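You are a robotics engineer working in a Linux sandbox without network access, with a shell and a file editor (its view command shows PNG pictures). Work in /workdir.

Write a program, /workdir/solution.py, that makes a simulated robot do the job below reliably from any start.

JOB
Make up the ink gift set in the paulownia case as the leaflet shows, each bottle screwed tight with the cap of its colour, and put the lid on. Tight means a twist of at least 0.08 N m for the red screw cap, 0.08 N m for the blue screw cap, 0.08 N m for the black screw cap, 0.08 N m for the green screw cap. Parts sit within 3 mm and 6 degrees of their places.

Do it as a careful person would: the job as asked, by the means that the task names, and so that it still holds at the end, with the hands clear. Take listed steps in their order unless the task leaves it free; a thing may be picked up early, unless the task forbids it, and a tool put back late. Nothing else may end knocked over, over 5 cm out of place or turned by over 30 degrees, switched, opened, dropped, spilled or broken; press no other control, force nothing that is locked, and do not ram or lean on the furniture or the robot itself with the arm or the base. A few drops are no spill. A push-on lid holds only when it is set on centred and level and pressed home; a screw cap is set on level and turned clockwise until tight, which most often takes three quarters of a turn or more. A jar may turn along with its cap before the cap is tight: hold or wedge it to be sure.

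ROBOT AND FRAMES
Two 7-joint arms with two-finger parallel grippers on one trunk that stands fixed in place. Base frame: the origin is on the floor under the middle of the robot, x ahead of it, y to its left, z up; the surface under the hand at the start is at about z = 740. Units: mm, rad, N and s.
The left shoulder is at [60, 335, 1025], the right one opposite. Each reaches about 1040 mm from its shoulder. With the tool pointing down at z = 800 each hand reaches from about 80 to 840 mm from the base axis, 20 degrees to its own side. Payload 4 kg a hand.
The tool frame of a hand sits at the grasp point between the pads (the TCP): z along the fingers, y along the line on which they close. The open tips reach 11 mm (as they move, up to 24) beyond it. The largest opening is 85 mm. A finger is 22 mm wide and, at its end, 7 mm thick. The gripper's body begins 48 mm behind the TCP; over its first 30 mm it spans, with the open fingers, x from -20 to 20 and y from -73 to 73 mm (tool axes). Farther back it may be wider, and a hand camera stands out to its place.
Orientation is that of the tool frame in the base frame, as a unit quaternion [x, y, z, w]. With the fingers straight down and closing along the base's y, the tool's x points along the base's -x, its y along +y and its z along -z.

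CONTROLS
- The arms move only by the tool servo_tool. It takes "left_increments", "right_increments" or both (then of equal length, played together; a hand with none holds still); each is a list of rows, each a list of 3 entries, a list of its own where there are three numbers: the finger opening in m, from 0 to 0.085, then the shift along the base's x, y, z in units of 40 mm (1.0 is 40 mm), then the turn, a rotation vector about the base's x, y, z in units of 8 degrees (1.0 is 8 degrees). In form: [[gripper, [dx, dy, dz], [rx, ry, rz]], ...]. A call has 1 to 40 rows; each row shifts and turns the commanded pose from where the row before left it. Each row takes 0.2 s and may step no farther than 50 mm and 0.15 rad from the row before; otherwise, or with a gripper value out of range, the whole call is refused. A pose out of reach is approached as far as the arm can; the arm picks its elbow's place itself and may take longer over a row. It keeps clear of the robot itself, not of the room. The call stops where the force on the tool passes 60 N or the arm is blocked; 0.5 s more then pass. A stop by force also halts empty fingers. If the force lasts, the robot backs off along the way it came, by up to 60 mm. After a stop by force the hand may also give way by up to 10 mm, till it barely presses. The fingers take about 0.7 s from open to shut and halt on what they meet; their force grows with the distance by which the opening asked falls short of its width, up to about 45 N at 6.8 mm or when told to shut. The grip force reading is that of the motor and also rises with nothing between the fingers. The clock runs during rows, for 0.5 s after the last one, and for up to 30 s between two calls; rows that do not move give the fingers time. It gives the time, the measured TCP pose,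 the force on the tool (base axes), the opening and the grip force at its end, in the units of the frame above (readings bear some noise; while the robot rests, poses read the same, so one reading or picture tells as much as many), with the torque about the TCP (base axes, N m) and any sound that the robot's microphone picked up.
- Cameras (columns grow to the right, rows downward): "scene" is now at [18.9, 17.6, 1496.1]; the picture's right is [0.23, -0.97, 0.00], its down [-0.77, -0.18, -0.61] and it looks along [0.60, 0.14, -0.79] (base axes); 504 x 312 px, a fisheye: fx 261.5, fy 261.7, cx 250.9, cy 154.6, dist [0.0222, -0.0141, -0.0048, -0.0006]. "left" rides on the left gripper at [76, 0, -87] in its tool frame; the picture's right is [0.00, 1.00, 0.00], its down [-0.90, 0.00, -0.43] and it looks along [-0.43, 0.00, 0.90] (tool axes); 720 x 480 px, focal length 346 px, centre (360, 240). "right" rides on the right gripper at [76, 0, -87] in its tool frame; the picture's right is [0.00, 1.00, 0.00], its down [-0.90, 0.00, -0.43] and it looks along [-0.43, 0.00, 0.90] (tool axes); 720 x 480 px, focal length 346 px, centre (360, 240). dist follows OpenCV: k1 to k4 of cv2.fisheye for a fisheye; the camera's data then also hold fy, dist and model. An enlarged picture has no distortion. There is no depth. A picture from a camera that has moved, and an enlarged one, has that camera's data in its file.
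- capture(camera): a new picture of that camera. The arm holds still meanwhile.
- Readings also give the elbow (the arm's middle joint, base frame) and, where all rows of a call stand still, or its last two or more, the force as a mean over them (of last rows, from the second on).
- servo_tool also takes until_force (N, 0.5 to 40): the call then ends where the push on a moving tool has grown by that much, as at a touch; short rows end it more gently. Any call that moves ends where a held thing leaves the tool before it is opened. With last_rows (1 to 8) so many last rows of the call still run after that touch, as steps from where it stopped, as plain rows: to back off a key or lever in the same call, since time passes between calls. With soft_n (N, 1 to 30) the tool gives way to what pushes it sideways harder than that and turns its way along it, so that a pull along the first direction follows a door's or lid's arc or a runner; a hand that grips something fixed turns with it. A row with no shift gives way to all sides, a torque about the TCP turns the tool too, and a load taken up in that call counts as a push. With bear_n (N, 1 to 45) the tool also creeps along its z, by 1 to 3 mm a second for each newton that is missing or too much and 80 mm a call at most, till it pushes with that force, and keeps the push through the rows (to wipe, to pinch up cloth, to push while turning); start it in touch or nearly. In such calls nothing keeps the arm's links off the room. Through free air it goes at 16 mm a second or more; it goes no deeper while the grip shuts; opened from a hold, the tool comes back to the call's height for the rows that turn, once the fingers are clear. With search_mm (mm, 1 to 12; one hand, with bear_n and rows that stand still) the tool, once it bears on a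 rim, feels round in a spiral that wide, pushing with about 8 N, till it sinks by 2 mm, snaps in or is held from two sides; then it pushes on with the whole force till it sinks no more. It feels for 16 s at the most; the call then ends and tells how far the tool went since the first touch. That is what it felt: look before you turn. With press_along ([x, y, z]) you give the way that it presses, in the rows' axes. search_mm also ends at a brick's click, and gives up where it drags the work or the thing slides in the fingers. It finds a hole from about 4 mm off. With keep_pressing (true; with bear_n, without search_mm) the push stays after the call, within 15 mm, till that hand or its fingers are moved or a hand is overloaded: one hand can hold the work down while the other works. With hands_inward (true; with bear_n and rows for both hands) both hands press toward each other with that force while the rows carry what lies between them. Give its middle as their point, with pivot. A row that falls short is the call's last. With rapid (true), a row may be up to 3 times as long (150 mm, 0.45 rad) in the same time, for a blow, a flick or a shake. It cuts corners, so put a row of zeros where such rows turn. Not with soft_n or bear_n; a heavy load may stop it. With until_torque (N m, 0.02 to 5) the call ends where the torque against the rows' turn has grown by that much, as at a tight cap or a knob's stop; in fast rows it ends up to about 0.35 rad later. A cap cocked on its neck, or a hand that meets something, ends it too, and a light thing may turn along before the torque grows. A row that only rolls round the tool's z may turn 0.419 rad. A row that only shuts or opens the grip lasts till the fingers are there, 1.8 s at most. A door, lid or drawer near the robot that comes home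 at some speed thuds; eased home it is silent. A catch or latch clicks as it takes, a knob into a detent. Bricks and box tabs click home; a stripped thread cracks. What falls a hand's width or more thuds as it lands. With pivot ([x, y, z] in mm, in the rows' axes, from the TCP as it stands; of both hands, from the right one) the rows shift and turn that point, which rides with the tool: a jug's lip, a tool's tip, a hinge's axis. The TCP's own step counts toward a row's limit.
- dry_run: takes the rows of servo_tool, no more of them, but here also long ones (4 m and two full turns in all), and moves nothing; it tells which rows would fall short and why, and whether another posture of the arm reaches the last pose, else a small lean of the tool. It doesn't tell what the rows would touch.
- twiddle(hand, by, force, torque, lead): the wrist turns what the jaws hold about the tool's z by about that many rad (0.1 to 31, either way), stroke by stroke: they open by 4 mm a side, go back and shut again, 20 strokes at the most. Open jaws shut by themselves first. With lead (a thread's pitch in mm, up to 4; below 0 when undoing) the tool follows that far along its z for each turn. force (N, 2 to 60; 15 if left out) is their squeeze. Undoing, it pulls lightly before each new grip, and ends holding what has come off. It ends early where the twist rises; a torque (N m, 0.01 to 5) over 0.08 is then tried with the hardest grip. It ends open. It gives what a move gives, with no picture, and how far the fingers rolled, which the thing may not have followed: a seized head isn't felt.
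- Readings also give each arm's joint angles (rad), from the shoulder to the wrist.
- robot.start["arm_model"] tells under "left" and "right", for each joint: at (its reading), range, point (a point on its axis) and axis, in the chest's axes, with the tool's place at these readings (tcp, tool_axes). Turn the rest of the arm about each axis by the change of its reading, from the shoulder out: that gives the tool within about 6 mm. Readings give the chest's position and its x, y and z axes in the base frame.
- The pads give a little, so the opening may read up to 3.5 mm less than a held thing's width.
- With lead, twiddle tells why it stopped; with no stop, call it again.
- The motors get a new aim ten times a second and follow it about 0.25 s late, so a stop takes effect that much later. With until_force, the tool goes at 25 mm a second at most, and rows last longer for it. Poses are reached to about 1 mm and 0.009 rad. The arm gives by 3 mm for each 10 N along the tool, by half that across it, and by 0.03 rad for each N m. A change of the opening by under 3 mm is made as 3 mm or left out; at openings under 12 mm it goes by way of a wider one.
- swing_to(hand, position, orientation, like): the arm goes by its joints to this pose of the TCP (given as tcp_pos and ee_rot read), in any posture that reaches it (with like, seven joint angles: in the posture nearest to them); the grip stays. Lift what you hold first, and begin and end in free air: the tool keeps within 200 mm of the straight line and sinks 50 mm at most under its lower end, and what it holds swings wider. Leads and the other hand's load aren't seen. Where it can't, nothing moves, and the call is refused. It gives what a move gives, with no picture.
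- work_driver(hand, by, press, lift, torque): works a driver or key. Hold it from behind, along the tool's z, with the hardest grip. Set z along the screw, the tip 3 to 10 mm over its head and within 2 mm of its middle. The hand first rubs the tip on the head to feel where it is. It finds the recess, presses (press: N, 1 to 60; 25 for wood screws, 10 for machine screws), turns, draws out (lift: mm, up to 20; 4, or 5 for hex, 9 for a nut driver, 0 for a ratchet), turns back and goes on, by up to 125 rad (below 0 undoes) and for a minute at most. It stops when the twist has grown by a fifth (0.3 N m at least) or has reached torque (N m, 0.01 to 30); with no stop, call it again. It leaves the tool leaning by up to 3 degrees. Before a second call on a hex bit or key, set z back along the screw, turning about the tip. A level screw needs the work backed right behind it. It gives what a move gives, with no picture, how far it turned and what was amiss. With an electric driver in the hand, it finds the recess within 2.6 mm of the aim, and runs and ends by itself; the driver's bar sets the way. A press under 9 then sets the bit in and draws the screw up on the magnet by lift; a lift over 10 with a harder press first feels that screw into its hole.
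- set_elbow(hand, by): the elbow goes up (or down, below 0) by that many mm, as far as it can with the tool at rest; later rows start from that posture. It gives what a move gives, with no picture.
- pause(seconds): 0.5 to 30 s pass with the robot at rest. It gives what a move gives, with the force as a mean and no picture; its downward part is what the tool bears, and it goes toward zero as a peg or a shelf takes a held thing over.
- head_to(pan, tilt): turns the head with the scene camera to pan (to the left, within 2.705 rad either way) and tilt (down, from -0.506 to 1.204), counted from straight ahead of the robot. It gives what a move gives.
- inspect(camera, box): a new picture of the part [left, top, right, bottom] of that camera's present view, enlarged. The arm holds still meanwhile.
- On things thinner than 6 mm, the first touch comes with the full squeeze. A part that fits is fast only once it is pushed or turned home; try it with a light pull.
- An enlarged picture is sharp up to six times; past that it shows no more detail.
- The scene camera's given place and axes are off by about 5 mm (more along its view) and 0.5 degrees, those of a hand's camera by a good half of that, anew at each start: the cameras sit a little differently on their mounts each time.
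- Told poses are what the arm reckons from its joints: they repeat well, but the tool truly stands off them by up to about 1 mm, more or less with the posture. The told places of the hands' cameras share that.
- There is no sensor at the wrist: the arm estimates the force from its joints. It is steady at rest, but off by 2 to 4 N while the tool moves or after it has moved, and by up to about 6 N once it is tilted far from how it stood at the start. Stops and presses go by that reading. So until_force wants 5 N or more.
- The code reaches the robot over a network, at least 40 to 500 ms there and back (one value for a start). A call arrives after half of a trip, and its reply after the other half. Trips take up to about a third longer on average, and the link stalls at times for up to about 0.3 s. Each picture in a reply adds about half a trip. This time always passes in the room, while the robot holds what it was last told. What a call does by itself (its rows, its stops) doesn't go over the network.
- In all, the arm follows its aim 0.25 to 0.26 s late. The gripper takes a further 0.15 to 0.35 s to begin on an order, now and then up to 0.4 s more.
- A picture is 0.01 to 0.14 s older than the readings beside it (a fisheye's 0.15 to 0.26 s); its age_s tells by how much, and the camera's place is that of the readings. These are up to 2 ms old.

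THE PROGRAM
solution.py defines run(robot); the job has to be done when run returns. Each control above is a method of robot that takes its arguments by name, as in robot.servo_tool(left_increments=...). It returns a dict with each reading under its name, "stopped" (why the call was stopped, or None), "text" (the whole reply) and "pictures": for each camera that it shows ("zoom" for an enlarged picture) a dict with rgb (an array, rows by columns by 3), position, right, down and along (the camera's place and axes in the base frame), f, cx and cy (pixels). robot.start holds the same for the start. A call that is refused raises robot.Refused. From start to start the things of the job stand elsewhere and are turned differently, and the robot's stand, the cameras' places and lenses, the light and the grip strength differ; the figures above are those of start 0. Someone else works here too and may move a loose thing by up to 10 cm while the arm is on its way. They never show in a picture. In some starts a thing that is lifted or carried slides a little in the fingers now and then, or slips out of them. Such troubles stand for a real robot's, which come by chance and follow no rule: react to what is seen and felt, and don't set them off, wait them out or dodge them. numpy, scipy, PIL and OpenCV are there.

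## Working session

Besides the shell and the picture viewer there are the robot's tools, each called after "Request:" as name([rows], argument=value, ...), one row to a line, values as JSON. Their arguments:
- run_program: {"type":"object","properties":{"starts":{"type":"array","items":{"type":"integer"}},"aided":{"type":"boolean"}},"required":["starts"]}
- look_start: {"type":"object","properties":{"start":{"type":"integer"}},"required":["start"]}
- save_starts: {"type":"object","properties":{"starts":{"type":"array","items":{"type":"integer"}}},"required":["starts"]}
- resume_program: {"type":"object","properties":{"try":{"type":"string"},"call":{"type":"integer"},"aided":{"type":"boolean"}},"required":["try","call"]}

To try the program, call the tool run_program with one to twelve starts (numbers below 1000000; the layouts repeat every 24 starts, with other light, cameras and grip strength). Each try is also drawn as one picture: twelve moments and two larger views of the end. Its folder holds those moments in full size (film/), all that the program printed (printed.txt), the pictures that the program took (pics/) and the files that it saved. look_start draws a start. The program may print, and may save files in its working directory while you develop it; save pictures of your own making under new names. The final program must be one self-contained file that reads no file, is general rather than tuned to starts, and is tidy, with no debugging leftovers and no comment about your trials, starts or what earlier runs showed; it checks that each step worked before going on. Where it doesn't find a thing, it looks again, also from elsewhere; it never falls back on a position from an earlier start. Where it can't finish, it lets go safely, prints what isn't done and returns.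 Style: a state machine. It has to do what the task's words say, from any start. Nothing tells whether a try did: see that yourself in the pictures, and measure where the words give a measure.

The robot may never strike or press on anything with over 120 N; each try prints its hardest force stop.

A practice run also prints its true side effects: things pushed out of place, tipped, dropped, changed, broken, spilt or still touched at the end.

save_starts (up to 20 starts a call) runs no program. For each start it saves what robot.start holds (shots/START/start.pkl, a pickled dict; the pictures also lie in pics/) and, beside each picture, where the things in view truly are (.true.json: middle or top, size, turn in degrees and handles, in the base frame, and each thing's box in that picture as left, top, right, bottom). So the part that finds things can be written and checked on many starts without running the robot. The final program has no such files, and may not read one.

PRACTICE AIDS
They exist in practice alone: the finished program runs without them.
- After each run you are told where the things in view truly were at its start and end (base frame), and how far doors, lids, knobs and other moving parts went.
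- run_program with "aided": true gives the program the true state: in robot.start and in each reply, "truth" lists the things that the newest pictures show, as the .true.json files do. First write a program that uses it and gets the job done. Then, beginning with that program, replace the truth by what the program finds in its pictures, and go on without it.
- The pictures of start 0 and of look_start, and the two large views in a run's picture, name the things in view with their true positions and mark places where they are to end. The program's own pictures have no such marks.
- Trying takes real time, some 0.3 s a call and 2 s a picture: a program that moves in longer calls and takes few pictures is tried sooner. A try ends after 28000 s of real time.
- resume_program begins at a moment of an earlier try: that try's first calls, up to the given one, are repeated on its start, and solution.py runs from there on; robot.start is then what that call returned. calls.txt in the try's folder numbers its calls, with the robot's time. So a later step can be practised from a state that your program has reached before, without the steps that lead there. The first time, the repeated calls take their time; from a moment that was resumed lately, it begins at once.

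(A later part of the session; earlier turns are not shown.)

```bash
cd /workdir && cat src/10_geometry.py src/20_things.py
```

```text
import collections
import contextlib
import dataclasses
import enum
import functools
import itertools

import cv2
import numpy as np
from scipy.spatial import ConvexHull, cKDTree
from scipy.spatial.transform import Rotation

UP = np.array([0.0, 0.0, 1.0])
DEG = np.pi / 180


# ---------------------------------------------------------------- geometry

def frame(position=(0, 0, 0), rotvec=(0, 0, 0)):
    """A 4 x 4 pose from a position and a rotation vector."""
    pose = np.eye(4)
    pose[:3, :3] = Rotation.from_rotvec(rotvec).as_matrix()
    pose[:3, 3] = position
    return pose


def upright(x, y, z, yaw=0.0):
    return frame((x, y, z), (0, 0, yaw))


HALF_TURN = upright(0, 0, 0, np.pi)


def inverse(pose):
    out = np.eye(4)
    out[:3, :3] = pose[:3, :3].T
    out[:3, 3] = -pose[:3, :3].T @ pose[:3, 3]
    return out


def carry(pose, points):
    """Points given in the frame `pose`, expressed in its parent frame."""
    return np.asarray(points, float) @ pose[:3, :3].T + pose[:3, 3]


def shifted(pose, shift):
    return frame(shift) @ pose


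def turned(pose, rotvec, about):
    """The pose turned by a rotation vector (parent axes) about a point."""
    return frame(about) @ frame(rotvec=rotvec) @ frame(-np.asarray(about, float)) @ pose


def rotvec_of(pose):
    return Rotation.from_matrix(pose[:3, :3]).as_rotvec()


def yaw_of(pose):
    return np.arctan2(pose[1, 0] - pose[0, 1], pose[0, 0] + pose[1, 1])


def tilt_of(pose):
    return np.arccos(np.clip(pose[2, 2], -1, 1))


def wrap(angle, period=2 * np.pi):
    return (angle + period / 2) % period - period / 2


def norm(vectors):
    return np.linalg.norm(vectors, axis=-1)


def unit(vectors):
    return vectors / np.maximum(norm(vectors), 1e-9)[..., None]


def axes_from(y_axis, z_side):
    """The turn, as a pose, with that y axis and with its z axis toward that side."""
    y_axis = unit(y_axis)
    x_axis = unit(np.cross(y_axis, z_side))
    return frame(rotvec=rotvec_of(np.c_[x_axis, y_axis, np.cross(x_axis, y_axis)]))


def grid(*axes):
    """All combinations of the given values, one to a row."""
    return np.stack(np.meshgrid(*axes, indexing="ij"), -1).reshape(-1, len(axes))


def spread(reach, step):
    """Values from -reach to reach that include zero."""
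    count = int(np.ceil(reach / step))
    return np.linspace(-reach, reach, 2 * count + 1)


class Shape:
    """A rigid thing: boxes and upright cylinders that fill it, and points on its edges."""

    def __init__(self):
        self.boxes, self.cylinders, self.flanks = [], [], []
        self.points, self.tangents = np.zeros((0, 3)), np.zeros((0, 3))

    def _add(self, points, tangents):
        self.points = np.vstack([self.points, points])
        self.tangents = np.vstack([self.tangents, np.broadcast_to(tangents, points.shape)])
        return self

    def line(self, start, end, count):
        start, end = np.array(start, float), np.array(end, float)
        along = (np.arange(count)[:, None] + 0.5) / count
        return self._add(start + along * (end - start), unit(end - start))

    def rectangle(self, xs, ys, z, counts):
        for y in ys:
            self.line((xs[0], y, z), (xs[1], y, z), counts[0])
        for x in xs:
            self.line((x, ys[0], z), (x, ys[1], z), counts[1])
        return self

    def posts(self, xs, ys, zs, count):
        for x, y in itertools.product(xs, ys):
            self.line((x, y, zs[0]), (x, y, zs[1]), count)
        return self

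    def ring(self, radius, z, count, x=0.0, y=0.0):
        angle = np.arange(count) * 2 * np.pi / count
        cos, sin, zero = np.cos(angle), np.sin(angle), np.zeros(count)
        return self._add(np.c_[x + radius * cos, y + radius * sin, zero + z], np.c_[-sin, cos, zero])

    def box(self, xs, ys, zs, counts=None):
        """A solid box; with counts, also its twelve edges."""
        self.boxes.append(np.sort(np.array([xs, ys, zs], float)).T)
        if counts:
            for z in zs:
                self.rectangle(xs, ys, z, counts)
            self.posts(xs, ys, zs, counts[2])
        return self

    def cylinder(self, radius, zs, count=0):
        """A solid cylinder on the z axis; with count, also the outline of its flanks."""
        self.cylinders.append((radius, *zs))
        if count:
            self.flanks.append((radius, np.linspace(*zs, 2 * count + 1)[1::2]))
        return self

    def edges(self, eye):
        """Edge points and their tangents that the shape itself doesn't hide from the eye."""
        points, tangents = [self.points], [self.tangents]
        for radius, heights in self.flanks:
            half = np.arccos(min(1.0, radius / max(norm(eye[:2]), 1e-6)))
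            for angle in np.arctan2(eye[1], eye[0]) + np.array([-half, half]):
                points.append(grid([radius * np.cos(angle)], [radius * np.sin(angle)], heights))
                tangents.append(np.tile(UP, (len(heights), 1)))
        points, tangents = np.vstack(points), np.vstack(tangents)
        seen = ~self.hides(points, eye, -0.05)
        return points[seen], tangents[seen]

    def hides(self, points, eye, margin):
        """Which lines of sight from the eye to the points cross the shape grown by margin."""
        ray = eye - points
        ray = np.where(np.abs(ray) < 1e-9, 1e-9, ray)
        hidden = np.zeros(len(points), bool)
        for low, high in self.boxes:
            a, b = (low - margin - points) / ray, (high + margin - points) / ray
            enter, leave = np.minimum(a, b).max(1), np.maximum(a, b).min(1)
            hidden |= np.maximum(enter, 0) < np.minimum(leave, 1)
        for radius, low, high in self.cylinders:
            a, b = ((z - points[:, 2]) / ray[:, 2] for z in (low - margin, high + margin))
            square = (ray[:, :2] ** 2).sum(1)
            middle = -(points[:, :2] * ray[:, :2]).sum(1) / square
            room = middle ** 2 - ((points[:, :2] ** 2).sum(1) - (radius + margin) ** 2) / square
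            half = np.sqrt(np.maximum(room, 0))
            enter = np.maximum(np.minimum(a, b), middle - half)
            leave = np.minimum(np.maximum(a, b), middle + half)
            hidden |= np.maximum(enter, 0) < np.minimum(leave, 1)
        return hidden

    def distance(self, points):
        """The signed distance of points from the shape."""
        excess = [np.maximum(low - points, points - high) for low, high in self.boxes]
        excess += [np.stack([norm(points[..., :2]) - radius,
                             np.maximum(low - points[..., 2], points[..., 2] - high)], -1)
                   for radius, low, high in self.cylinders]
        return np.min([norm(np.maximum(e, 0)) + np.minimum(e.max(-1), 0) for e in excess], 0)

    def pieces(self):
        """For each box and cylinder, points that span it."""
        return [*(Shape().ring(radius, low, 16).ring(radius, high, 16).points for radius, low, high in self.cylinders),
                *(grid(*box.T) for box in self.boxes)]

    def hull(self):
        return np.vstack(self.pieces())

    def filling(self, step):
        """The hull, and points all through the boxes that are at most a step apart."""
        return np.vstack([self.hull(), *(grid(*(spread(size / 2, step) for size in box[1] - box[0])) + box.mean(0)
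                                         for box in self.boxes)])

    def middle(self):
        hull = self.hull()
        return (hull.min(0) + hull.max(0)) / 2


# ---------------------------------------------------------------- the things (mm)
# Each has its origin in the middle of its foot and its length along x.

TABLE = 740.0
FLOOR, LEDGE, RIM = 5.0, 28.0, 36.0
CELL_Y, LONG_GROOVE_Y, BED_Y = -20.0, 4.5, 24.5
CELLS = (-98.0, -49.0, 0.0, 49.0, 98.0)
GROOVES = (-73.5, -24.5, 24.5, 73.5)
PEN_AXIS = 4.0
PALE, WALNUT = ("pale wood", "shaded pale wood", "white"), ("walnut", "shaded walnut")


def both(half, middle=0.0):
    return (middle - half, middle + half)


def case_shape(dividers=0):
    """The case with so many short dividers in it; they show best where it stands lengthwise."""
    shape = Shape().box(both(130), both(52), (0, FLOOR)).rectangle(both(130), both(52), 0, (20, 8))
    shape.rectangle(both(130), both(52), LEDGE, (30, 14)).posts(both(130), both(52), (0, LEDGE), 4)
    shape.rectangle(both(125), both(47), RIM, (30, 14)).rectangle(both(120), both(42), RIM, (30, 14))
    for sign in (-1, 1):
        for length, width, height in ((125, 47, RIM), (130, 52, LEDGE)):
            shape.box(both(length), (sign * 42, sign * width), (0, height))
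            shape.box((sign * 120, sign * length), both(width), (0, height))
    shape.posts(both(120), both(2.8, LONG_GROOVE_Y), (12, RIM), 4)
    for groove, cell in zip(GROOVES, CELLS):
        shape.posts(both(2.8, groove), [-42], (12, RIM), 3).ring(8.9, FLOOR, 16, cell, -16)
    for groove in GROOVES[:dividers]:
        xs, ys = both(2.5, groove), both(22, CELL_Y)
        shape.box(xs, ys, (FLOOR, FLOOR + 30)).rectangle(xs, ys, FLOOR + 30, (0, 8))
    return shape


def case_ends():
    """The edges that tell where the case stands lengthwise."""
    return Shape().box(both(130), both(52), (0, LEDGE), (0, 7, 10)).box(both(125), both(47), (0, RIM))


def divider_shape(half, count, grooves=()):
    shape = Shape().box(both(half), both(2.5), (0, 30)).posts(both(half), both(2.5), (2, 30), 12)
    shape.rectangle(both(half), both(2.5), 30, (count, 6)).rectangle(both(half), both(2.5), 2, (0, 6))
    shape.rectangle(both(half - 2), both(2.5), 0, (count, 0))
    for groove in grooves:
        shape.posts(both(2.8, groove), [-2.5], (0, 30), 4)
    return shape


def bed_shape():
    shape = Shape().box(both(119), both(16.5), (0, 12))
    shape.rectangle(both(119), both(16.5), 0, (20, 4)).posts(both(119), both(16.5), (0, 24), 4)
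    shape.rectangle((-8, 22), both(16.5), 12, (6, 0)).posts((-8, 22), both(16.5), (12, 24), 2)
    for sign, gap in ((-1, -8), (1, 22)):
        shape.rectangle((gap, sign * 119), both(16.5), 24, (16, 8))
        shape.rectangle((gap, sign * 82), both(6.5), 24, (10, 3))
        shape.box((gap, sign * 119), both(16.5), (0, 24))
    return shape


def rest_shape():
    shape = Shape().box(both(60), both(16), (0, 5)).rectangle(both(48), both(16), 5, (20, 0))
    for along, across in itertools.product((-1, 1), repeat=2):
        xs, ys = (along * 48, along * 60), (across * 5.7, across * 16)
        shape.box(xs, ys, (0, 18)).rectangle(xs, ys, 18, (3, 3))
    return shape.posts(both(60), both(16), (0, 18), 3)


def bottle_shape():
    body, shoulder = both(21.3), both(17.7)
    shape = Shape().box(body, body, (1.3, 31.8), (10, 10, 4)).box(shoulder, shoulder, (0, 35.2))
    return shape.rectangle(shoulder, shoulder, 35.2, (10, 10)).ring(8.4, 50, 36).cylinder(10, (35, 49.9))


def cup_shape():
    shape = Shape().ring(20.9, 47.8, 36).ring(18.5, 47.8, 36).ring(21, 36, 24).ring(21, 40.3, 24)
    return shape.ring(19.5, 1.8, 24).cylinder(21, (8, 47.5), 8).cylinder(18, (0, 8))


def leaflet_shape():
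    """Its leaning face, as steps."""
    shape = Shape()
    for height in range(0, 280, 20):
        shape.line((-215, height / 2, height), (215, height / 2, height), 30)
        shape.box(both(220), both(9, height / 2), (max(height - 20, 0), height + 5))
    return shape


def lid_shape():
    shape = Shape().box(both(130), both(52), (0, 38), (30, 14, 5))
    return shape.box(both(45), both(8), (38, 52), (16, 4, 3))


@dataclasses.dataclass(eq=False)
class Kind:
    """What a sort of thing looks like and how it is handled."""

    shape: Shape
    sides: int = 2            # yaws in a full turn at which its outline is the same; 0 if round
    width: float = 0.0        # between the pads
    tips: float = 0.0         # height of the finger tips over its foot in a grip
    spots: tuple = (0.0,)     # where along its length it may be gripped
    entry: float = 31.0       # height over its place at which it meets the case
    drop: float = 0.0         # height over its place at which the fingers have no more room
    marks: tuple = ()         # pieces of it that show well, as (shape, colours other than its own)
    waists: tuple = ((0, 0, 15),)  # where it is gripped when it has fallen over or is hemmed in

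    def depth(self):
        return self.shape.hull()[:, 2].max() - self.tips

    def yaws(self):
        return np.arange(0, 360 / self.sides, 3 * self.sides) * DEG if self.sides else np.zeros(1)


CASE, CASE_ENDS = Kind(case_shape()), case_ends()
LEAFLET, LEAFLET_FOOT = Kind(leaflet_shape()), Kind(Shape().box(both(210), (0, 30), (0, 40)))
RACK = Kind(Shape().box(both(131.5), both(46), (0, 17), (30, 12, 3)))
REST = Kind(rest_shape())
LONG_DIVIDER = Kind(divider_shape(122, 44, GROOVES), width=5, tips=14, waists=grid((-108, -80, -49, 49, 80, 108), [0], [15]))
SHORT_DIVIDER = Kind(divider_shape(24, 28), width=5, tips=14)
BED = Kind(bed_shape(), width=33, tips=16, spots=(-22, 36), drop=16, waists=grid((-100, -70, -40, 40, 70, 100), [0], [12]))
PEN = Kind(Shape().box(both(79), both(4), (0, 8)), width=7, tips=-4, spots=(7,), entry=17, drop=9,
           marks=((Shape().box(both(77), both(1), both(1, PEN_AXIS)), None),),
           waists=grid((-35, -15, 7, 25), [0], [PEN_AXIS]))
BOTTLE = Kind(bottle_shape(), sides=4, width=20, tips=36.5,
              marks=((bottle_shape(), None), (Shape().cylinder(8, (42, 50)), None)))
CAP = Kind(Shape().ring(12.1, 15.8, 48).ring(12.4, 0, 32).ring(10, 0, 48).cylinder(12.4, (0, 15.5), 4),
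           sides=0, width=25, tips=3, entry=12, drop=6, waists=((0, 0, -2),))
CUP = Kind(cup_shape(), sides=0, width=42, tips=34)
LID = Kind(lid_shape(), width=16, tips=40, entry=8,
           marks=((lid_shape(), None), (Shape().box(both(45), both(8), (38, 52)), WALNUT)))
DIVIDERS = (LONG_DIVIDER, SHORT_DIVIDER)
UPSIDE_DOWN = frame((0, 0, 30), (0, np.pi, 0))  # leaves a divider the same


@dataclasses.dataclass(eq=False)
class Thing:
    name: str
    kind: Kind
    colours: tuple
    place: np.ndarray = None  # where it belongs, in the frame of the case
    pose: np.ndarray = None   # where it was last seen
    packed: bool = False
    stand: "Thing" = None     # what it is found by, as long as it lies on that

    @property
    def shape(self):
        return self.kind.shape

    @property
    def position(self):
        return self.pose[:3, 3]


def parts_in_order():
    """The parts in the order of the leaflet."""
    inks = [("red", "wine"), ("blue",), ("black",), ("green",)]
    return [
        Thing("long divider", LONG_DIVIDER, WALNUT, upright(0, LONG_GROOVE_Y, FLOOR)),
        *(Thing(f"short divider {number}", SHORT_DIVIDER, WALNUT, upright(x, CELL_Y, FLOOR, 90 * DEG))
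          for number, x in enumerate(GROOVES, 1)),
        Thing("pen bed", BED, ("wine", "red"), upright(0, BED_Y, FLOOR)),
        Thing("pen", PEN, (), upright(-2, BED_Y, FLOOR + 18)),
        *(Thing(f"{ink[0]} bottle", BOTTLE, ink, upright(x, CELL_Y, FLOOR)) for ink, x in zip(inks, CELLS)),
        *(Thing(f"{ink[0]} cap", CAP, ink, upright(x, CELL_Y, FLOOR + 38.5)) for ink, x in zip(inks, CELLS)),
        Thing("cup", CUP, ("white",), upright(CELLS[-1], CELL_Y, FLOOR)),
        Thing("lid", LID, PALE, upright(0, 0, LEDGE)),
    ]


def finger_reach(opening):
    """How far the finger tips stand beyond the TCP."""
    return float(np.interp(opening, (0, 12, 25, 43, 60, 85), (23.8, 24.1, 23.6, 21.8, 18.7, 11.0)))


def gripper_shape(opening):
    """The gripper in the tool frame."""
    shape, half, tip = Shape(), opening / 2, finger_reach(opening)
    for sign in (-1, 1):
        shape.box(both(11), (sign * half, sign * (half + 7)), (tip - 7, tip))
        shape.box(both(11), (sign * half, sign * (half + 13.5)), (tip - 40, tip - 6))
        shape.box(both(11), (sign * half, sign * (half + 24)), (tip - 40, tip - 29))
        shape.box(both(15), (sign * half / 2, sign * (half + 33)), (tip - 55, tip - 40))
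        shape.box(both(14), (0, sign * (half / 2 + 50)), (tip - 95, tip - 55))
        shape.box(both(19), (0, sign * (half / 2 + 30)), (tip - 72, tip - 45))
    return shape.box(both(20), both(42), (-90, -48))


def hand_shape(opening):
    """The gripper with its camera and the wrist."""
    return gripper_shape(opening).box((45, 105), both(50), (-135, -80)).cylinder(46, (-350, -75))
```

```bash
cd /workdir && cat src/40_scene.py src/50_hand.py
```

```text
# ---------------------------------------------------------------- the scene

def level_slack(shift, degrees):
    """The slack of a thing that stands on its foot."""
    return slack((shift, shift, 0.8), (0.1, 0.1, degrees))


class Scene:
    """What is known of the things on the table."""

    def __init__(self):
        self.case = Thing("case", CASE, PALE)
        self.rack = Thing("divider rack", RACK, ("beech", *WALNUT))
        self.rest = Thing("pen rest", REST, WALNUT)
        self.leaflet = Thing("leaflet", LEAFLET, PALE)
        self.parts = parts_in_order()
        self.things = [self.case, self.rack, self.rest, self.leaflet, *self.parts]
        self.of_kind(PEN)[0].stand = self.rest

    def known(self, *left_out):
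        return [thing for thing in self.things if thing.pose is not None and thing not in left_out]

    def others(self, *left_out):
        """The things that may be in the way. Packed short dividers count as part of the case."""
        return [thing for thing in self.known(*left_out) if not (thing.packed and thing.kind is SHORT_DIVIDER)]

    def solids(self, *left_out):
        return [(thing.shape, thing.pose) for thing in self.others(*left_out)]

    def of_kind(self, *kinds):
        return [thing for kind in kinds for thing in self.things if thing.kind is kind]

    def move_case(self, pose):
        """Notes where the case now stands, with all that is packed in it."""
        self.case.pose = upright(*pose[:2, 3], TABLE, yaw_of(pose))
        for part in self.packed():
            part.pose = self.case.pose @ part.place

    def packed(self):
        return [part for part in self.parts if part.packed]

    def pack(self, part):
        part.packed = True
        self.case.kind = Kind(case_shape(sum(short.packed for short in self.of_kind(SHORT_DIVIDER))))
        self.case.colours = tuple({*self.case.colours, *part.colours})
        self.move_case(self.case.pose)

    def alike(self, thing):
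        """The other things that have any of this one's colours, as solids."""
        return [(other.shape, other.pose) for other in self.known(thing) if {*other.colours} & {*thing.colours}]

    def candidates(self, thing, maps):
        """Places where the colours and the outline suggest the thing, as (view, merit, pose)."""
        return [(table_map.view, merit, pose) for table_map in maps for merit, pose
                in table_map.search(thing.shape.hull(), thing.colours, thing.kind.yaws(), self.alike(thing))[:3]]

    def locate(self, thing, maps):
        """Looks for a thing that stands on the table. Notes where, and tells whether it is there."""
        play = level_slack(9, 3 * thing.kind.sides)
        finds = []
        for view, merit, rough in self.candidates(thing, maps):
            for yaw in np.arange(0, 90, 22.5 if thing.kind is BOTTLE else 90) * DEG:
                pose, share = fit(thing.shape, rough @ upright(0, 0, 0, yaw), [view], play,
                                  others=self.solids(thing))
                finds.append((merit * share ** 3, merit, share, pose))
        trace("locate", thing, sorted(finds, key=lambda find: -find[0]))
        finds = [find for find in finds if find[1] * find[2] > 0.12 and find[2] > 0.48]
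        if finds:
            thing.pose = max(finds, key=lambda find: find[0])[3]
        return bool(finds)

    def locate_case(self, maps):
        """Looks for the case after it was moved, with all that is packed in it."""
        former = self.case.pose
        for part in self.packed():
            part.pose = None
        found = self.locate(self.case, maps)
        self.move_case(min((self.case.pose, self.case.pose @ HALF_TURN),
                           key=lambda pose: abs(yaw_of(inverse(former) @ pose))))
        return found

    def spot(self, thing, maps):
        """Looks anywhere for a patch that could be the thing, however it lies."""
        finds = Silhouette(thing, maps, self.known(thing)).best_poses(self.case.position, 650)
        trace("note", "spot", *[float(merit) for merit, _ in finds], *[pose for _, pose in finds[:1]])
        if finds:
            thing.pose = finds[0][1]
        return bool(finds)

    def examine(self, thing, maps):
        """Finds how a thing lies, near where it is expected, from views of it from several sides."""
        shape, others, views = thing.shape, self.solids(thing), [table_map.view for table_map in maps]
        silhouette, finds = Silhouette(thing, maps, self.known(thing)), []
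        play = slack(4, np.minimum(4 / silhouette.levers / DEG, 12))
        rough = silhouette.best_poses(thing.position, 220)
        for _, pose in rough[:1]:
            rough += silhouette.best_poses(carry(pose, shape.middle()), 40)
        for merit, pose in rough:
            if thing.kind is PEN:
                pose, share = tell_nib(views, pose), merit
            else:
                for _ in range(2):
                    pose, share = fit(shape, pose, views, play, pose @ frame(shape.middle()), others)
            weight = weight_of(shape, pose, share, views, others)
            trace("examine", thing, views, pose, share, weight, others, merit)
            finds.append((merit + weight / 80, share, pose))
        _, share, pose = max(finds, key=lambda find: find[0], default=(0, 0, None))
        if share > 0.45:
            thing.pose = pose @ UPSIDE_DOWN if thing.kind in DIVIDERS and pose[2, 2] < 0 else pose
        return share > 0.45

    def refine(self, thing, view, play, guess=None):
        """Measures a thing anew near where it is expected. Tells whether it is there."""
        guess = thing.pose if guess is None else guess
        if thing.kind is PEN:
            (pose, share), least = glint_fit(view, guess, play * (0, 1, 0, 0, 0, 1)), 0.04
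        else:
            pose, share = fit(thing.shape, guess, [view], play, frame(carry(guess, thing.shape.middle())),
                              self.solids(thing))
            least = 0.6 if tilt_of(guess) < FALLEN else 0.45
        trace("refine", thing, view, guess, pose, share, self.solids(thing))
        if share > least:
            thing.pose = pose
        return share > least

    def survey(self, maps):
        """Finds what stands on the table, the large things first. Gives those that it found."""
        found = [thing for thing in self.of_kind(LID, RACK, BED, REST)
                 if not thing.packed and self.locate(thing, maps)]
        if self.rack in found:
            found += self.fill_rack([table_map.view for table_map in maps])
        if self.leaflet.pose is None:
            self.find_leaflet(maps)
        return found + [thing for thing in self.of_kind(BOTTLE, CUP, CAP)
                        if not thing.packed and self.locate(thing, maps)]

    def find_leaflet(self, maps):
        """It stands behind the case; elsewhere the floor along the table's edges looks like its foot."""
        foot = dataclasses.replace(self.leaflet, kind=LEAFLET_FOOT)
        finds = [find for find in self.candidates(foot, maps)
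                 if norm(find[2][:3, 3] - self.case.position - (350, 0, 0)) < 400]
        if finds:
            pose = max(finds, key=lambda find: find[1])[2]
            self.leaflet.pose = pose if pose[0, 1] > 0 else pose @ HALF_TURN

    def orient(self, thing, views):
        """Settles which way round a nearly symmetric thing stands."""
        others, fits = self.solids(thing), []
        for turn in (np.eye(4), HALF_TURN):
            pose, share = fit(thing.shape, thing.pose @ turn, views, level_slack(1.5, 1), others=others)
            fits.append((pose, weight_of(thing.shape, pose, share, views, others)))
        trace("orient", thing, fits)
        thing.pose = max(fits, key=lambda result: result[1])[0]

    def fill_rack(self, views):
        """Notes the dividers that stand in the slots of the rack, and gives them."""
        slots = [frame((0, 30, 8)), *(upright(x, -14, 8, 90 * DEG) for x in (-90, -30, 30, 90))]
        waiting = [(part, slot) for part, slot in zip(self.of_kind(*DIVIDERS), slots) if not part.packed]

        def share(part, pose):
            return fit(part.shape, pose, views, level_slack(3, 1), others=[(RACK.shape, self.rack.pose)])[1]

        self.rack.pose = max((self.rack.pose, self.rack.pose @ HALF_TURN),
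                             key=lambda rack: sum(share(part, rack @ slot) for part, slot in waiting))
        for part, slot in waiting:
            part.pose = self.rack.pose @ slot
        trace("note", "slots", *[float(share(part, part.pose)) for part, _ in waiting])
        return [part for part, _ in waiting]


# ---------------------------------------------------------------- the arms

DOWN = frame(rotvec=(0, np.pi, 0))
WRIST = np.array([0.0, 0.0, -309.4])
UPPER_ARM, FOREARM, REACH = 420.8, 314.4, 722.0
ELBOW_PLAY = 0.35
STROKE = 346 * DEG
PARK = np.array([340.0, 480.0, 1040.0])
ROW_SHIFT, ROW_TURN, CALL_ROWS = 44.0, 0.14, 40


def pointing_down(position, yaw):
    """A tool pose with the fingers down; at yaw 0 the camera is on the robot's side."""
    return upright(*position, yaw) @ DOWN


def heading(tool):
    return yaw_of(tool @ DOWN)


def lean_of(tool):
    """The rotation vector that leans the tool out of the vertical."""
    return rotvec_of(tool @ inverse(pointing_down((0, 0, 0), heading(tool))))


def between(start, end, share):
    pose = frame(rotvec=share * rotvec_of(end @ inverse(start))) @ start
    pose[:3, 3] = start[:3, 3] + share * (end[:3, 3] - start[:3, 3])
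    return pose


def paced(poses, pace, turn=ROW_TURN):
    """One pose for each row along a path, starting and ending gently."""
    costs = [max(norm(b[:3, 3] - a[:3, 3]) / pace, norm(rotvec_of(b @ inverse(a))) / turn, 1e-6)
             for a, b in zip(poses, poses[1:])]
    marks = np.r_[0, np.cumsum(costs)]
    ease = 0.35 if pace > 12 else 1.0
    for count in itertools.count(1):
        rank = np.minimum(np.arange(count), np.arange(count)[::-1])
        steps = np.minimum(1.0, ease * (rank + 1))
        if steps.sum() >= marks[-1]:
            break
    spots = np.interp(np.cumsum(steps) / steps.sum() * marks[-1], marks, np.arange(len(poses)))
    legs = np.minimum(spots.astype(int), len(poses) - 2)
    return [between(poses[leg], poses[leg + 1], spot - leg) for leg, spot in zip(legs, spots)]


class Slip(Exception):
    """What the hand held has left the fingers."""


class Blocked(Exception):
    """A move through what should be free air was stopped."""


class CaseMoved(Exception):
    """The case isn't where it was."""


class Hand:
    """One arm with its gripper and camera."""

    def __init__(self, robot, name):
        self.robot, self.name = robot, name
        self.side = 1 if name == "left" else -1
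        self.shoulder = np.array([60.0, 335.0 * self.side, 1025.0])
        self.camera_error = np.eye(4)
        self.read(robot.start)
        self.aim, self.grip, self.width = self.pose.copy(), 85.0, 0.0
        self.loaded = self.parked = False
        self.other = None

    def read(self, reply):
        turn = Rotation.from_quat(reply[self.name + "_ee_rot"]).as_rotvec()
        self.pose = frame(reply[self.name + "_tcp_pos"], turn)
        self.force = np.array(reply[self.name + "_ft_force"])
        self.torque = np.array(reply[self.name + "_wrist_torque"])
        self.opening = reply[self.name + "_opening"]
        self.joints = reply[self.name + "_joint angles"]
        self.elbow = np.array(reply[self.name + "_elbow"])

    def solids(self):
        """The hand, the forearm and the upper arm as (shape, pose)."""
        solids = [(hand_shape(self.opening), self.pose)]
        for end in (carry(self.pose, WRIST), self.shoulder):
            turn = Rotation.align_vectors([end - self.elbow], [UP])[0].as_rotvec()
            solids.append((Shape().cylinder(65, (-60, norm(end - self.elbow) + 50)), frame(self.elbow, turn)))
        return solids

    def overreach(self, tool):
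        """By how much the wrist would lie beyond the stretched arm."""
        return norm(carry(tool, WRIST) - self.shoulder) - REACH

    def inward(self, point):
        return unit((self.shoulder - point) * (1, 1, 0))

    def pulled_in(self, tool):
        """The pose, moved toward the shoulder as far as the reach demands."""
        for _ in range(4):
            tool = shifted(tool, self.inward(carry(tool, WRIST)) * max(0.0, self.overreach(tool)))
        return tool

    def bearing(self, tool):
        away = -self.inward(carry(tool, WRIST))
        return np.arctan2(away[1], away[0])

    def posture(self, tool):
        """The joint angles that reach the pose with the elbow on top."""
        away, bearing = carry(tool, WRIST) - self.shoulder, self.bearing(tool)
        elbow = np.arccos(np.clip((away @ away - UPPER_ARM ** 2 - FOREARM ** 2) / (2 * UPPER_ARM * FOREARM), -1, 1))
        lean = np.arccos(unit(away)[2]) - np.angle(UPPER_ARM + FOREARM * np.exp(1j * elbow))
        forearm = upright(0, 0, 0, bearing) @ frame(rotvec=(0, lean + elbow, 0))
        roll, bend, spin = Rotation.from_rotvec(rotvec_of(inverse(forearm) @ tool @ HALF_TURN)).as_euler("ZYZ")
        return np.array([-self.side * bearing, lean, 0, elbow, self.side * roll, bend, self.side * spin])

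    def wound_heading(self, tool, last_joint):
        """The tool's heading, counted on from the side that the wrist is wound to."""
        expected = self.bearing(tool) + self.side * (np.pi - last_joint)
        return expected + wrap(heading(tool) - expected)

    def wound_back(self, tool):
        """The heading from which the hand can turn clockwise the farthest, as seen from above."""
        return self.bearing(tool) + self.side * np.pi + STROKE / 2

    def room_clockwise(self):
        return self.wound_heading(self.aim, self.joints[6]) - self.wound_back(self.aim) + STROKE

    def take_in(self, reply):
        """Reads the reply to a move. Tells whether the move ran to its end."""
        stopped = reply["stopped"] or "stopped in row" in reply["text"]
        for hand in (self, self.other):
            hand.read(reply)
            if stopped:
                hand.aim = hand.pose.copy()
        if self.loaded and ("left the tool" in reply["text"] or self.opening < self.grip + 1.2):
            self.loaded = False
            raise Slip
        return not stopped

    def play(self, poses, **options):
        """Runs through the poses, a row for each. Tells whether all rows were run."""
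        for first in range(0, len(poses), CALL_ROWS):
            rows = []
            for pose in poses[first:first + CALL_ROWS]:
                shift = np.round(pose[:3, 3] - self.aim[:3, 3], 1)
                turn = rotvec_of(pose @ inverse(self.aim))
                rows.append([self.grip / 1000, (shift / 40).tolist(), (turn / (8 * DEG)).tolist()])
                self.aim = frame(self.aim[:3, 3] + shift, rotvec_of(pose))
            reply = self.robot.servo_tool(**{self.name + "_increments": rows}, **options)
            trace("play", self, len(rows), options, reply)
            if not self.take_in(reply):
                return False
        return True

    def swing(self, goal, last_joint=None):
        """Goes to the goal by the joints, and ends with the elbow on top."""
        like = self.posture(goal)
        if last_joint is not None:
            like[6] = np.clip(last_joint + wrap(like[6] - last_joint), -STROKE / 2, STROKE / 2)
        reply = self.robot.swing_to(hand=self.name, position=goal[:3, 3].tolist(), like=like.tolist(),
                                    orientation=Rotation.from_rotvec(rotvec_of(goal)).as_quat().tolist())
        trace("swing", self, reply)
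        self.aim, self.parked = goal, False
        if not self.take_in(reply):
            raise Blocked

    def move(self, *poses, pace=ROW_SHIFT, rest=0, **options):
        path = paced([self.aim, *poses], pace)
        return self.play(path + path[-1:] * rest, **options)

    def move_exactly(self, goal, pace=12):
        """Moves through free air and corrects what is left of the error."""
        self.move(goal, pace=pace, rest=2)
        for _ in range(2):
            shift, turn = self.pose[:3, 3] - goal[:3, 3], rotvec_of(self.pose @ inverse(goal))
            shift, turn = shift * (np.abs(shift) > 0.7), turn * (np.abs(turn) > 0.35 * DEG)
            if shift.any() or turn.any():
                self.aim = shifted(turned(goal, turn, goal[:3, 3]), shift)
                self.move(goal, pace=pace, rest=2)

    def make_up_error(self):
        """Lets the next move make up for how far the tool is sideways off its aim."""
        self.aim = shifted(self.pose, (self.aim[2, 3] - self.pose[2, 3]) * UP)

    def look(self):
        hiders = [(gripper_shape(self.opening), self.pose), *self.other.solids()[:0 if self.other.parked else 1]]
        return View(self.robot.capture(camera=self.name)["pictures"][self.name], self.camera_error, hiders)

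    def close_on(self, width):
        """Shuts the fingers. Tells whether they hold a thing of that width."""
        self.width, self.grip = width, max(0.0, width - 7)
        self.play([self.aim])
        self.loaded = -3.5 < self.opening - width < 2.5
        return self.loaded

    def let_go(self, opening, retreat=25):
        self.grip, self.loaded = min(opening, 85.0), False
        self.play([self.aim])
        self.move(self.aim @ frame((0, 0, -retreat)), pace=12)

    def route(self, goal, height):
        """Up to the height, across with the wrist kept within its range, and down to the goal."""
        yaws = self.wound_heading(self.aim, self.joints[6]), self.wound_heading(goal, self.posture(goal)[6])
        ends = [np.r_[pose[:2, 3], max(height, pose[2, 3])] for pose in (self.aim, goal)]
        leans = lean_of(self.aim), lean_of(goal)
        poses = []
        for share in np.linspace(0, 1, 25):
            place, yaw, lean = (a + share * (b - a) for a, b in (ends, yaws, leans))
            poses.append(self.pulled_in(turned(pointing_down(place, yaw), lean, place)))
        return [*poses, goal]

    def follow(self, route, pace=ROW_SHIFT):
        """Runs a route in legs. The elbow wanders as the wrist turns or leans, and is brought back on top."""
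        self.parked = False
        winding = np.ptp(np.unwrap([heading(pose) - self.bearing(pose) for pose in route]))
        leaning = max(norm(lean_of(pose)) for pose in route)
        legs = np.array_split(route[:-1], 1 + int(winding / (95 * DEG) + 2.5 * leaning ** 2))
        for leg in legs:
            through = self.move(*leg, pace=pace)
            if not through:
                break
            self.raise_elbow()
        if not (through and self.move(*route[-2:], pace=pace, rest=1)):
            self.move(shifted(self.aim, 25 * UP), pace=12)
            self.raise_elbow()
            raise Blocked

    def raise_elbow(self):
        if abs(self.joints[2]) > ELBOW_PLAY:
            with contextlib.suppress(self.robot.Refused):
                self.swing(self.pulled_in(shifted(self.aim, 50 * self.joints[2] ** 2 * UP)), self.joints[6])

    def park(self):
        if not self.parked:
            goal = pointing_down(PARK * (1, self.side, 1), self.side * 90 * DEG)
            self.follow(self.route(goal, TABLE + 150))
            self.parked = True


class Head:
    """The head with the scene camera."""

    EYE = np.array([20.0, 0.0, 1495.0])
    FOCAL, CENTRE = 261.0, np.array([252, 156])

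    def __init__(self, robot, hands):
        self.robot, self.hands = robot, hands
        self.camera_error = np.eye(4)

    def look(self, point, span):
        """An enlarged picture that is about `span` wide at the point."""
        away = point - self.EYE
        self.robot.head_to(pan=float(np.arctan2(away[1], away[0])),
                           tilt=float(min(np.arctan2(-away[2], norm(away[:2])), 1.2)))
        half = int(np.clip(self.FOCAL * np.arctan(span / 2 / norm(away)), 42, 150))
        box = np.r_[self.CENTRE - half, self.CENTRE + half].tolist()
        picture = self.robot.inspect(camera="scene", box=box)["pictures"]["zoom"]
        return View(picture, self.camera_error, [solid for hand in self.hands for solid in hand.solids()])
```

```bash
cd /workdir && cat src/35_colours.py
```

```text
# ---------------------------------------------------------------- seeing colours
# A tone is red over green, blue over green and brightness: logarithms, counted from the table's.

COLOURS = {  # typical tone, its scatter
    "table": ((0.0, 0.0, -0.05), (0.06, 0.06, 0.3)),
    "black": ((0.1, -0.14, -0.75), (0.08, 0.08, 0.4)),
    "white": ((0.11, -0.15, 0.4), (0.06, 0.06, 0.35)),
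    "red": ((1.1, -0.17, -0.05), (0.35, 0.09, 0.45)),
    "green": ((-0.4, -0.62, -0.2), (0.25, 0.2, 0.45)),
    "blue": ((-0.15, 0.42, -0.15), (0.25, 0.17, 0.45)),
    "wine": ((0.95, 0.09, -0.65), (0.25, 0.09, 0.35)),
    "pale wood": ((0.23, -0.32, 0.55), (0.07, 0.08, 0.4)),
    "shaded pale wood": ((0.27, -0.39, -0.25), (0.05, 0.07, 0.35)),
    "beech": ((0.39, -0.48, 0.25), (0.07, 0.1, 0.35)),
    "walnut": ((0.48, -0.43, -0.3), (0.09, 0.09, 0.38)),
    "shaded walnut": ((0.49, -0.55, -0.9), (0.09, 0.16, 0.3)),
}
TABLE_X, TABLE_Y = (200.0, 980.0), (-700.0, 720.0)


def disc(radius):
    return cv2.getStructuringElement(cv2.MORPH_ELLIPSE, (2 * radius + 1,) * 2)


def tones(colours):
    logs = np.log(np.maximum(colours, 0) + 8)
    return np.stack([logs[..., 0] - logs[..., 1], logs[..., 2] - logs[..., 1], logs.mean(-1)], -1)


def table_tone(view):
    """The table is the bluest of what fills much of the picture."""
    points = grid(np.arange(*TABLE_X, 12), np.arange(*TABLE_Y, 12), [TABLE])
    pixels = np.vstack([view.project(points[view.shows(points)]), view.centre])
    tone = tones(view.sample(pixels[None])[0])
    blueness = tone[:, 1] - tone[:, 0]
    return np.median(tone[blueness > np.percentile(blueness, 85) - 0.2], 0)


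def likeness(view, pixels):
    """For each colour, how surely the pixels are of it."""
    tone = tones(view.sample(pixels)) - table_tone(view)
    odds = {name: (1 + (((tone - typical) / scatter) ** 2).sum(-1) / 6) ** -5
            for name, (typical, scatter) in COLOURS.items()}
    total = sum(odds.values()) + 1e-3
    return {name: (odd / total).astype(np.float32) for name, odd in odds.items()}


def glitter(view, pixels):
    """How much denser small bright dots lie at the pixels than around them, up to 1."""
    light = np.log(view.image.mean(2) + 30)
    lines = [cv2.line(np.zeros((9, 9), np.uint8), (x, 0), (8 - x, 8), 1) for x in range(0, 9, 2)]
    smooth = np.max([cv2.morphologyEx(light, cv2.MORPH_OPEN, way) for line in lines for way in (line, line.T)], 0)
    near, far = (cv2.GaussianBlur(np.clip(20 * (light - smooth) - 0.5, 0, 1), (0, 0), blur) for blur in (2.5, 10))
    return cv2.remap(1.5 * (near - far) / (near + far + 0.04), np.float32(pixels), None, cv2.INTER_LINEAR)


class TableMap:
    """The colours of one view, laid out on the table as seen from above."""

    STEP = 2.5

    def __init__(self, view):
        self.view = view
        axes = np.arange(*TABLE_X, self.STEP), np.arange(*TABLE_Y, self.STEP)
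        points = grid(*axes, [TABLE])
        self.points = points.reshape(*map(len, axes), 3)
        self.shown = view.shows(points).reshape(self.points.shape[:2])
        self.colours = {name: layer * self.shown
                        for name, layer in likeness(view, view.project(self.points)).items()}

    def patches(self, colours, known):
        """How surely each spot has one of the colours and shows none of the known things."""
        own = sum(self.colours[colour] for colour in colours)
        patchy = own > 0.1
        own[patchy] *= self.view.shows(self.points[patchy], known, margin=3)
        return own

    def gain(self, colours, known):
        """How much each spot speaks for a thing of the colours, or against it. Clear glass has none."""
        if not colours:
            return np.float32(glitter(self.view, self.view.project(self.points)) * self.shown - 0.15)
        foreign = 1 - sum(self.colours[colour] for colour in colours)
        return self.patches(colours, known) - 0.35 * foreign * self.shown - 0.4 * self.colours["table"] - 0.05

    def behind(self, layer, points):
        """A layer's values where the lines of sight through the points meet the table."""
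        eye = self.view.eye
        spots = eye[:2] + (points[..., :2] - eye[:2]) * (eye[2] - TABLE) / np.maximum(eye[2] - points[..., 2:], 1)
        cells = (spots - self.points[0, 0, :2]) / self.STEP
        return cv2.remap(layer, np.float32(cells[..., 1]), np.float32(cells[..., 0]), cv2.INTER_LINEAR)

    def stencils(self, hull, place, yaws):
        """For each yaw, weights for the inside of a thing's outline and for a band around it."""
        eye = self.view.eye - place
        hulls = np.stack([carry(upright(0, 0, 0, yaw), hull) for yaw in yaws])
        outlines = (eye + (hulls - eye) * eye[2] / (eye[2] - hulls[..., 2:]))[..., 1::-1] / self.STEP
        half = int(np.abs(outlines).max()) + 5
        stencils = []
        for outline in outlines:
            inside = np.zeros((2 * half + 1,) * 2, np.uint8)
            cv2.fillConvexPoly(inside, cv2.convexHull(np.rint(outline + half).astype(np.int32)), 1)
            near, far = (cv2.dilate(inside, disc(radius)) for radius in (1, 4))
            stencils.append([np.float32(mask / mask.sum()) for mask in (inside, far - near)])
        return stencils, half

    def search(self, hull, colours, yaws, known):
        """Where patches of the colours, other than the known ones, have the outline of the hull.

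        Gives (merit, pose), the best first.
        """
        own = self.patches(colours, known)
        layers = own, (self.colours["table"] + 1 - own) / 2
        patches = cv2.morphologyEx(np.uint8(own > 0.4), cv2.MORPH_CLOSE, disc(2))
        _, _, boxes, middles = cv2.connectedComponentsWithStats(patches)
        least = 0.3 * cv2.contourArea(cv2.convexHull(np.float32(hull[:, :2] / self.STEP)))
        finds = []
        for (column, row, width, height, area), middle in zip(boxes[1:], middles[1:].astype(int)):
            if area < least:
                continue
            stencils, half = self.stencils(hull, self.points[middle[1], middle[0]], yaws)
            window = np.s_[row:row + height + 2 * half, column:column + width + 2 * half]
            inside, around = (np.pad(layer, half)[window] for layer in layers)
            merits = np.stack([cv2.matchTemplate(inside, inner, cv2.TM_CCORR)
                               * cv2.matchTemplate(around, outer, cv2.TM_CCORR) for inner, outer in stencils])
            places = self.points[row:row + height, column:column + width]
            for _ in range(2):
                turn, down, right = best = np.unravel_index(merits.argmax(), merits.shape)
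                finds.append((merits[best], upright(*places[down, right], yaws[turn])))
                merits[:, norm(places - places[down, right]) < np.ptp(hull[:, 1])] = 0
        return sorted((find for find in finds if find[0] > 0.1), key=lambda find: -find[0])


def surface_of(shape, count, random):
    """Points spread evenly over a shape's hull, and the normals there."""
    hull = ConvexHull(shape.hull())
    corners = hull.points[hull.simplices]
    areas = np.cumsum(norm(np.cross(corners[:, 1] - corners[:, 0], corners[:, 2] - corners[:, 0])))
    faces = np.searchsorted(areas, (np.arange(count) + 0.5) / count * areas[-1])
    return np.einsum("ij,ijk->ik", random.dirichlet((1, 1, 1), count), corners[faces]), hull.equations[faces, :3]


class Relief:
    """The height of the table and of the things that stand on it."""

    def __init__(self, solids):
        self.corner = np.array([TABLE_X[0], TABLE_Y[0]])
        self.heights = np.full((int(np.ptp(TABLE_Y)), int(np.ptp(TABLE_X))), TABLE, np.float32)
        pieces = [carry(pose, piece) for shape, pose in solids for piece in shape.pieces()]
        for piece in sorted(pieces, key=lambda piece: piece[:, 2].max()):
            cv2.fillConvexPoly(self.heights, cv2.convexHull(np.int32(piece[:, :2] - self.corner)), piece[:, 2].max())

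    def gaps(self, points):
        """How far the points are over it."""
        return points[..., 2] - cv2.remap(self.heights, np.float32(points[..., :2] - self.corner), None,
                                          cv2.INTER_NEAREST, borderMode=cv2.BORDER_REPLICATE)

    def room(self, point):
        """How far the point is from the nearest of the things, as seen from above."""
        column, row = np.clip(point[:2] - self.corner, 0, np.array(self.heights.shape[::-1]) - 1).astype(int)
        return self.rooms[row, column]

    def rooms(self):
        return cv2.distanceTransform(np.uint8(self.heights == TABLE), cv2.DIST_L2, 5)


class Silhouette:
    """Judges any pose of a thing by how it covers patches of its colours and rests on what is there."""

    def __init__(self, thing, maps, others):
        self.maps, self.middle, self.random = maps, thing.shape.middle(), np.random.default_rng(0)
        self.hull = thing.shape.hull() - self.middle
        sizes = np.ptp(self.hull, axis=0)
        self.levers = np.sqrt(sizes @ sizes - sizes ** 2) / 2
        self.relief = Relief([(other.shape, other.pose) for other in others])
        self.sights = unit(self.random.normal(size=(300, 3)))
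        edges = [np.stack(thing.shape.edges(self.middle + 300 * sight)) for sight in self.sights]
        self.edges = np.stack([edge[:, np.arange(64 * edge.any()) * edge.shape[1] // 64] for edge in edges], 1)
        self.edges[0] -= self.middle
        self.faces = []
        for shape, colours in thing.kind.marks or [(thing.shape, None)]:
            colours = colours or thing.colours
            alike = [(other.shape, other.pose) for other in others
                     if other.kind is LEAFLET or {*other.colours} <= {*colours}]
            points, normals = surface_of(shape, 150, self.random)
            self.faces.append((points - self.middle, normals, [table_map.gain(colours, alike) for table_map in maps]))

    def merits(self, places, turns):
        """Near 1 for each view that a pose fits. Places are of the middle, and get lifted out of the table."""
        back = turns.inv().as_matrix()
        places[:, 2] = np.maximum(places[:, 2], TABLE - (self.hull @ back)[..., 2].min(1))
        merits, floating = 0, np.inf
        for points, normals, gains in self.faces:
            points = places[:, None] + points @ back
            gaps = self.relief.gaps(points)
            floating = np.minimum(floating, np.maximum(gaps.min(1), 0))
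            for table_map, gain in zip(self.maps, gains):
                facing = np.abs(turns.apply(unit(table_map.view.eye - places), inverse=True) @ normals.T)
                merits += 2 * (facing * np.where(gaps > -4, table_map.behind(gain, points), -0.1)).mean(1)
        merits /= len(self.faces)
        if self.edges.size:
            edginess = sum(self.edginess(table_map.view, places, back) - 0.15 for table_map in self.maps)
            merits += edginess * np.clip(2 + 5 * merits / len(self.maps), 0, 3)
        return merits - floating / 200

    def edginess(self, view, places, back):
        """For each pose, how clearly the view shows edges along those of the thing."""
        sights = (np.einsum("ijk,ik->ij", back, view.eye - places) @ self.sights.T).argmax(1)
        offsets, tangents = self.edges[:, sights] @ back
        pixels = view.project(places[:, None] + offsets)
        along = view.project(places[:, None] + offsets + tangents) - pixels
        return view.edginess(pixels, along[..., ::-1] * (1, -1)).mean(1)

    def seeds(self, near, radius, count):
        """Places on the lines of sight to the patches around a point."""
        places = []
        for table_map, gain in zip(self.maps, self.faces[-1][2]):
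            spots = table_map.points[(gain > 0.3) & (norm(table_map.points[..., :2] - near[:2]) < radius)]
            if len(spots):
                spots = self.random.choice(spots, count // len(self.maps))
                rays = table_map.view.eye - spots
                places.append(spots + rays / rays[:, 2:] * self.random.uniform(-10, 70, (len(spots), 1)))
        return np.vstack([near + self.random.normal(0, 30, (count // 4, 3)), *places])

    def climb(self, places, lying, level):
        """Climbs from the places to the best pose that lies that way, level or not. Gives merit and pose."""
        top = lying.apply(UP, inverse=True)
        turning = (np.abs(top) if level else 1) / self.levers
        turns = Rotation.from_rotvec(self.random.uniform(-np.pi, np.pi, (len(places), 1)) * UP) * lying
        merits = self.merits(places, turns)
        for step, climbers in zip(np.geomspace(10, 0.5, 30), np.geomspace(150, 4, 30).astype(int)):
            parents = np.repeat(np.argsort(-merits)[:climbers], 600 // climbers).reshape(climbers, -1)
            moves = self.random.normal(0, step, (*parents.shape, 6)) * self.random.integers(0, 2, (*parents.shape, 6))
            moves[:, 0] = 0
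            places = (places[parents] + moves[..., :3]).reshape(-1, 3)
            turns = turns[parents.ravel()] * Rotation.from_rotvec(moves[..., 3:].reshape(-1, 3) * turning)
            leans = norm(turns.apply(top) - UP)
            merits = (self.merits(places, turns) - 0.3 * leans - (leans > 0.9)).reshape(parents.shape)
            best = merits.argmax(1) + np.arange(climbers) * parents.shape[1]
            places, turns, merits = places[best], turns[best], merits.max(1)
        best = merits.argmax()
        return merits[best], frame(places[best], turns[best].as_rotvec()) @ frame(-self.middle)

    def best_poses(self, near, radius):
        """The best pose around a point for each side that the thing may lie on, as (merit, pose)."""
        finds = [self.climb(self.seeds(near, radius, 6000), Rotation.from_rotvec(np.array(tip) * 90 * DEG), level)
                 for tip in ((0, 0, 0), (1, 0, 0), (2, 0, 0), (3, 0, 0), (0, 1, 0)) for level in (True, False)]
        least = max(0.08, 0.6 * max(merit for merit, _ in finds))
        return sorted((find for find in finds if find[0] > least), key=lambda find: -find[0])


def glint_fit(view, pose, play):
    """Lays the glass pen's glints and its pale outline on the picture. Gives the pose and how well the glints fit."""
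    step = 0.5
    along, across = np.meshgrid(spread(90, step), spread(8, step))
    body = np.abs(across) <= np.interp(along, (-79, -78, 17, 34, 44, 61, 80, 81), (-1, 2, 4, 5, 3.5, 4, 1, -1))
    patterns = [np.float32(mask / mask.sum() - ~mask / (~mask).sum()) for mask in (body & (abs(along - 31) > 14), body)]
    shifts = spread(round(play[0]), step), spread(round(play[1]), step)
    strip = np.meshgrid(spread(90 + shifts[0][-1], step), spread(8 + shifts[1][-1], step), [PEN_AXIS])
    results = []
    for yaw in spread(play[5], 0.6 * DEG):
        trial = pose @ upright(0, 0, 0, yaw)
        points = carry(trial, np.concatenate(strip, -1))
        light = tones(view.sample(view.project(points)))[..., 2]
        shown = view.shows(points.reshape(-1, 3)).reshape(light.shape)
        merits = []
        for pattern, span in zip(patterns, ((1, 9), (25, 1))):
            bright = np.clip(cv2.morphologyEx(light, cv2.MORPH_TOPHAT, np.ones(span)) / 0.13, 0, 1) ** 2
            bright = cv2.blur(np.float32(np.where(shown, bright - 0.12, 0)), (9, 1))
            merits.append(cv2.matchTemplate(bright, pattern, cv2.TM_CCORR))
        _, merit, _, (x, y) = cv2.minMaxLoc(sum(merits))
        results.append((merit, trial @ frame((shifts[0][x], shifts[1][y], 0)), float(merits[0][y, x])))
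    return max(results, key=lambda result: result[0])[1:]
```

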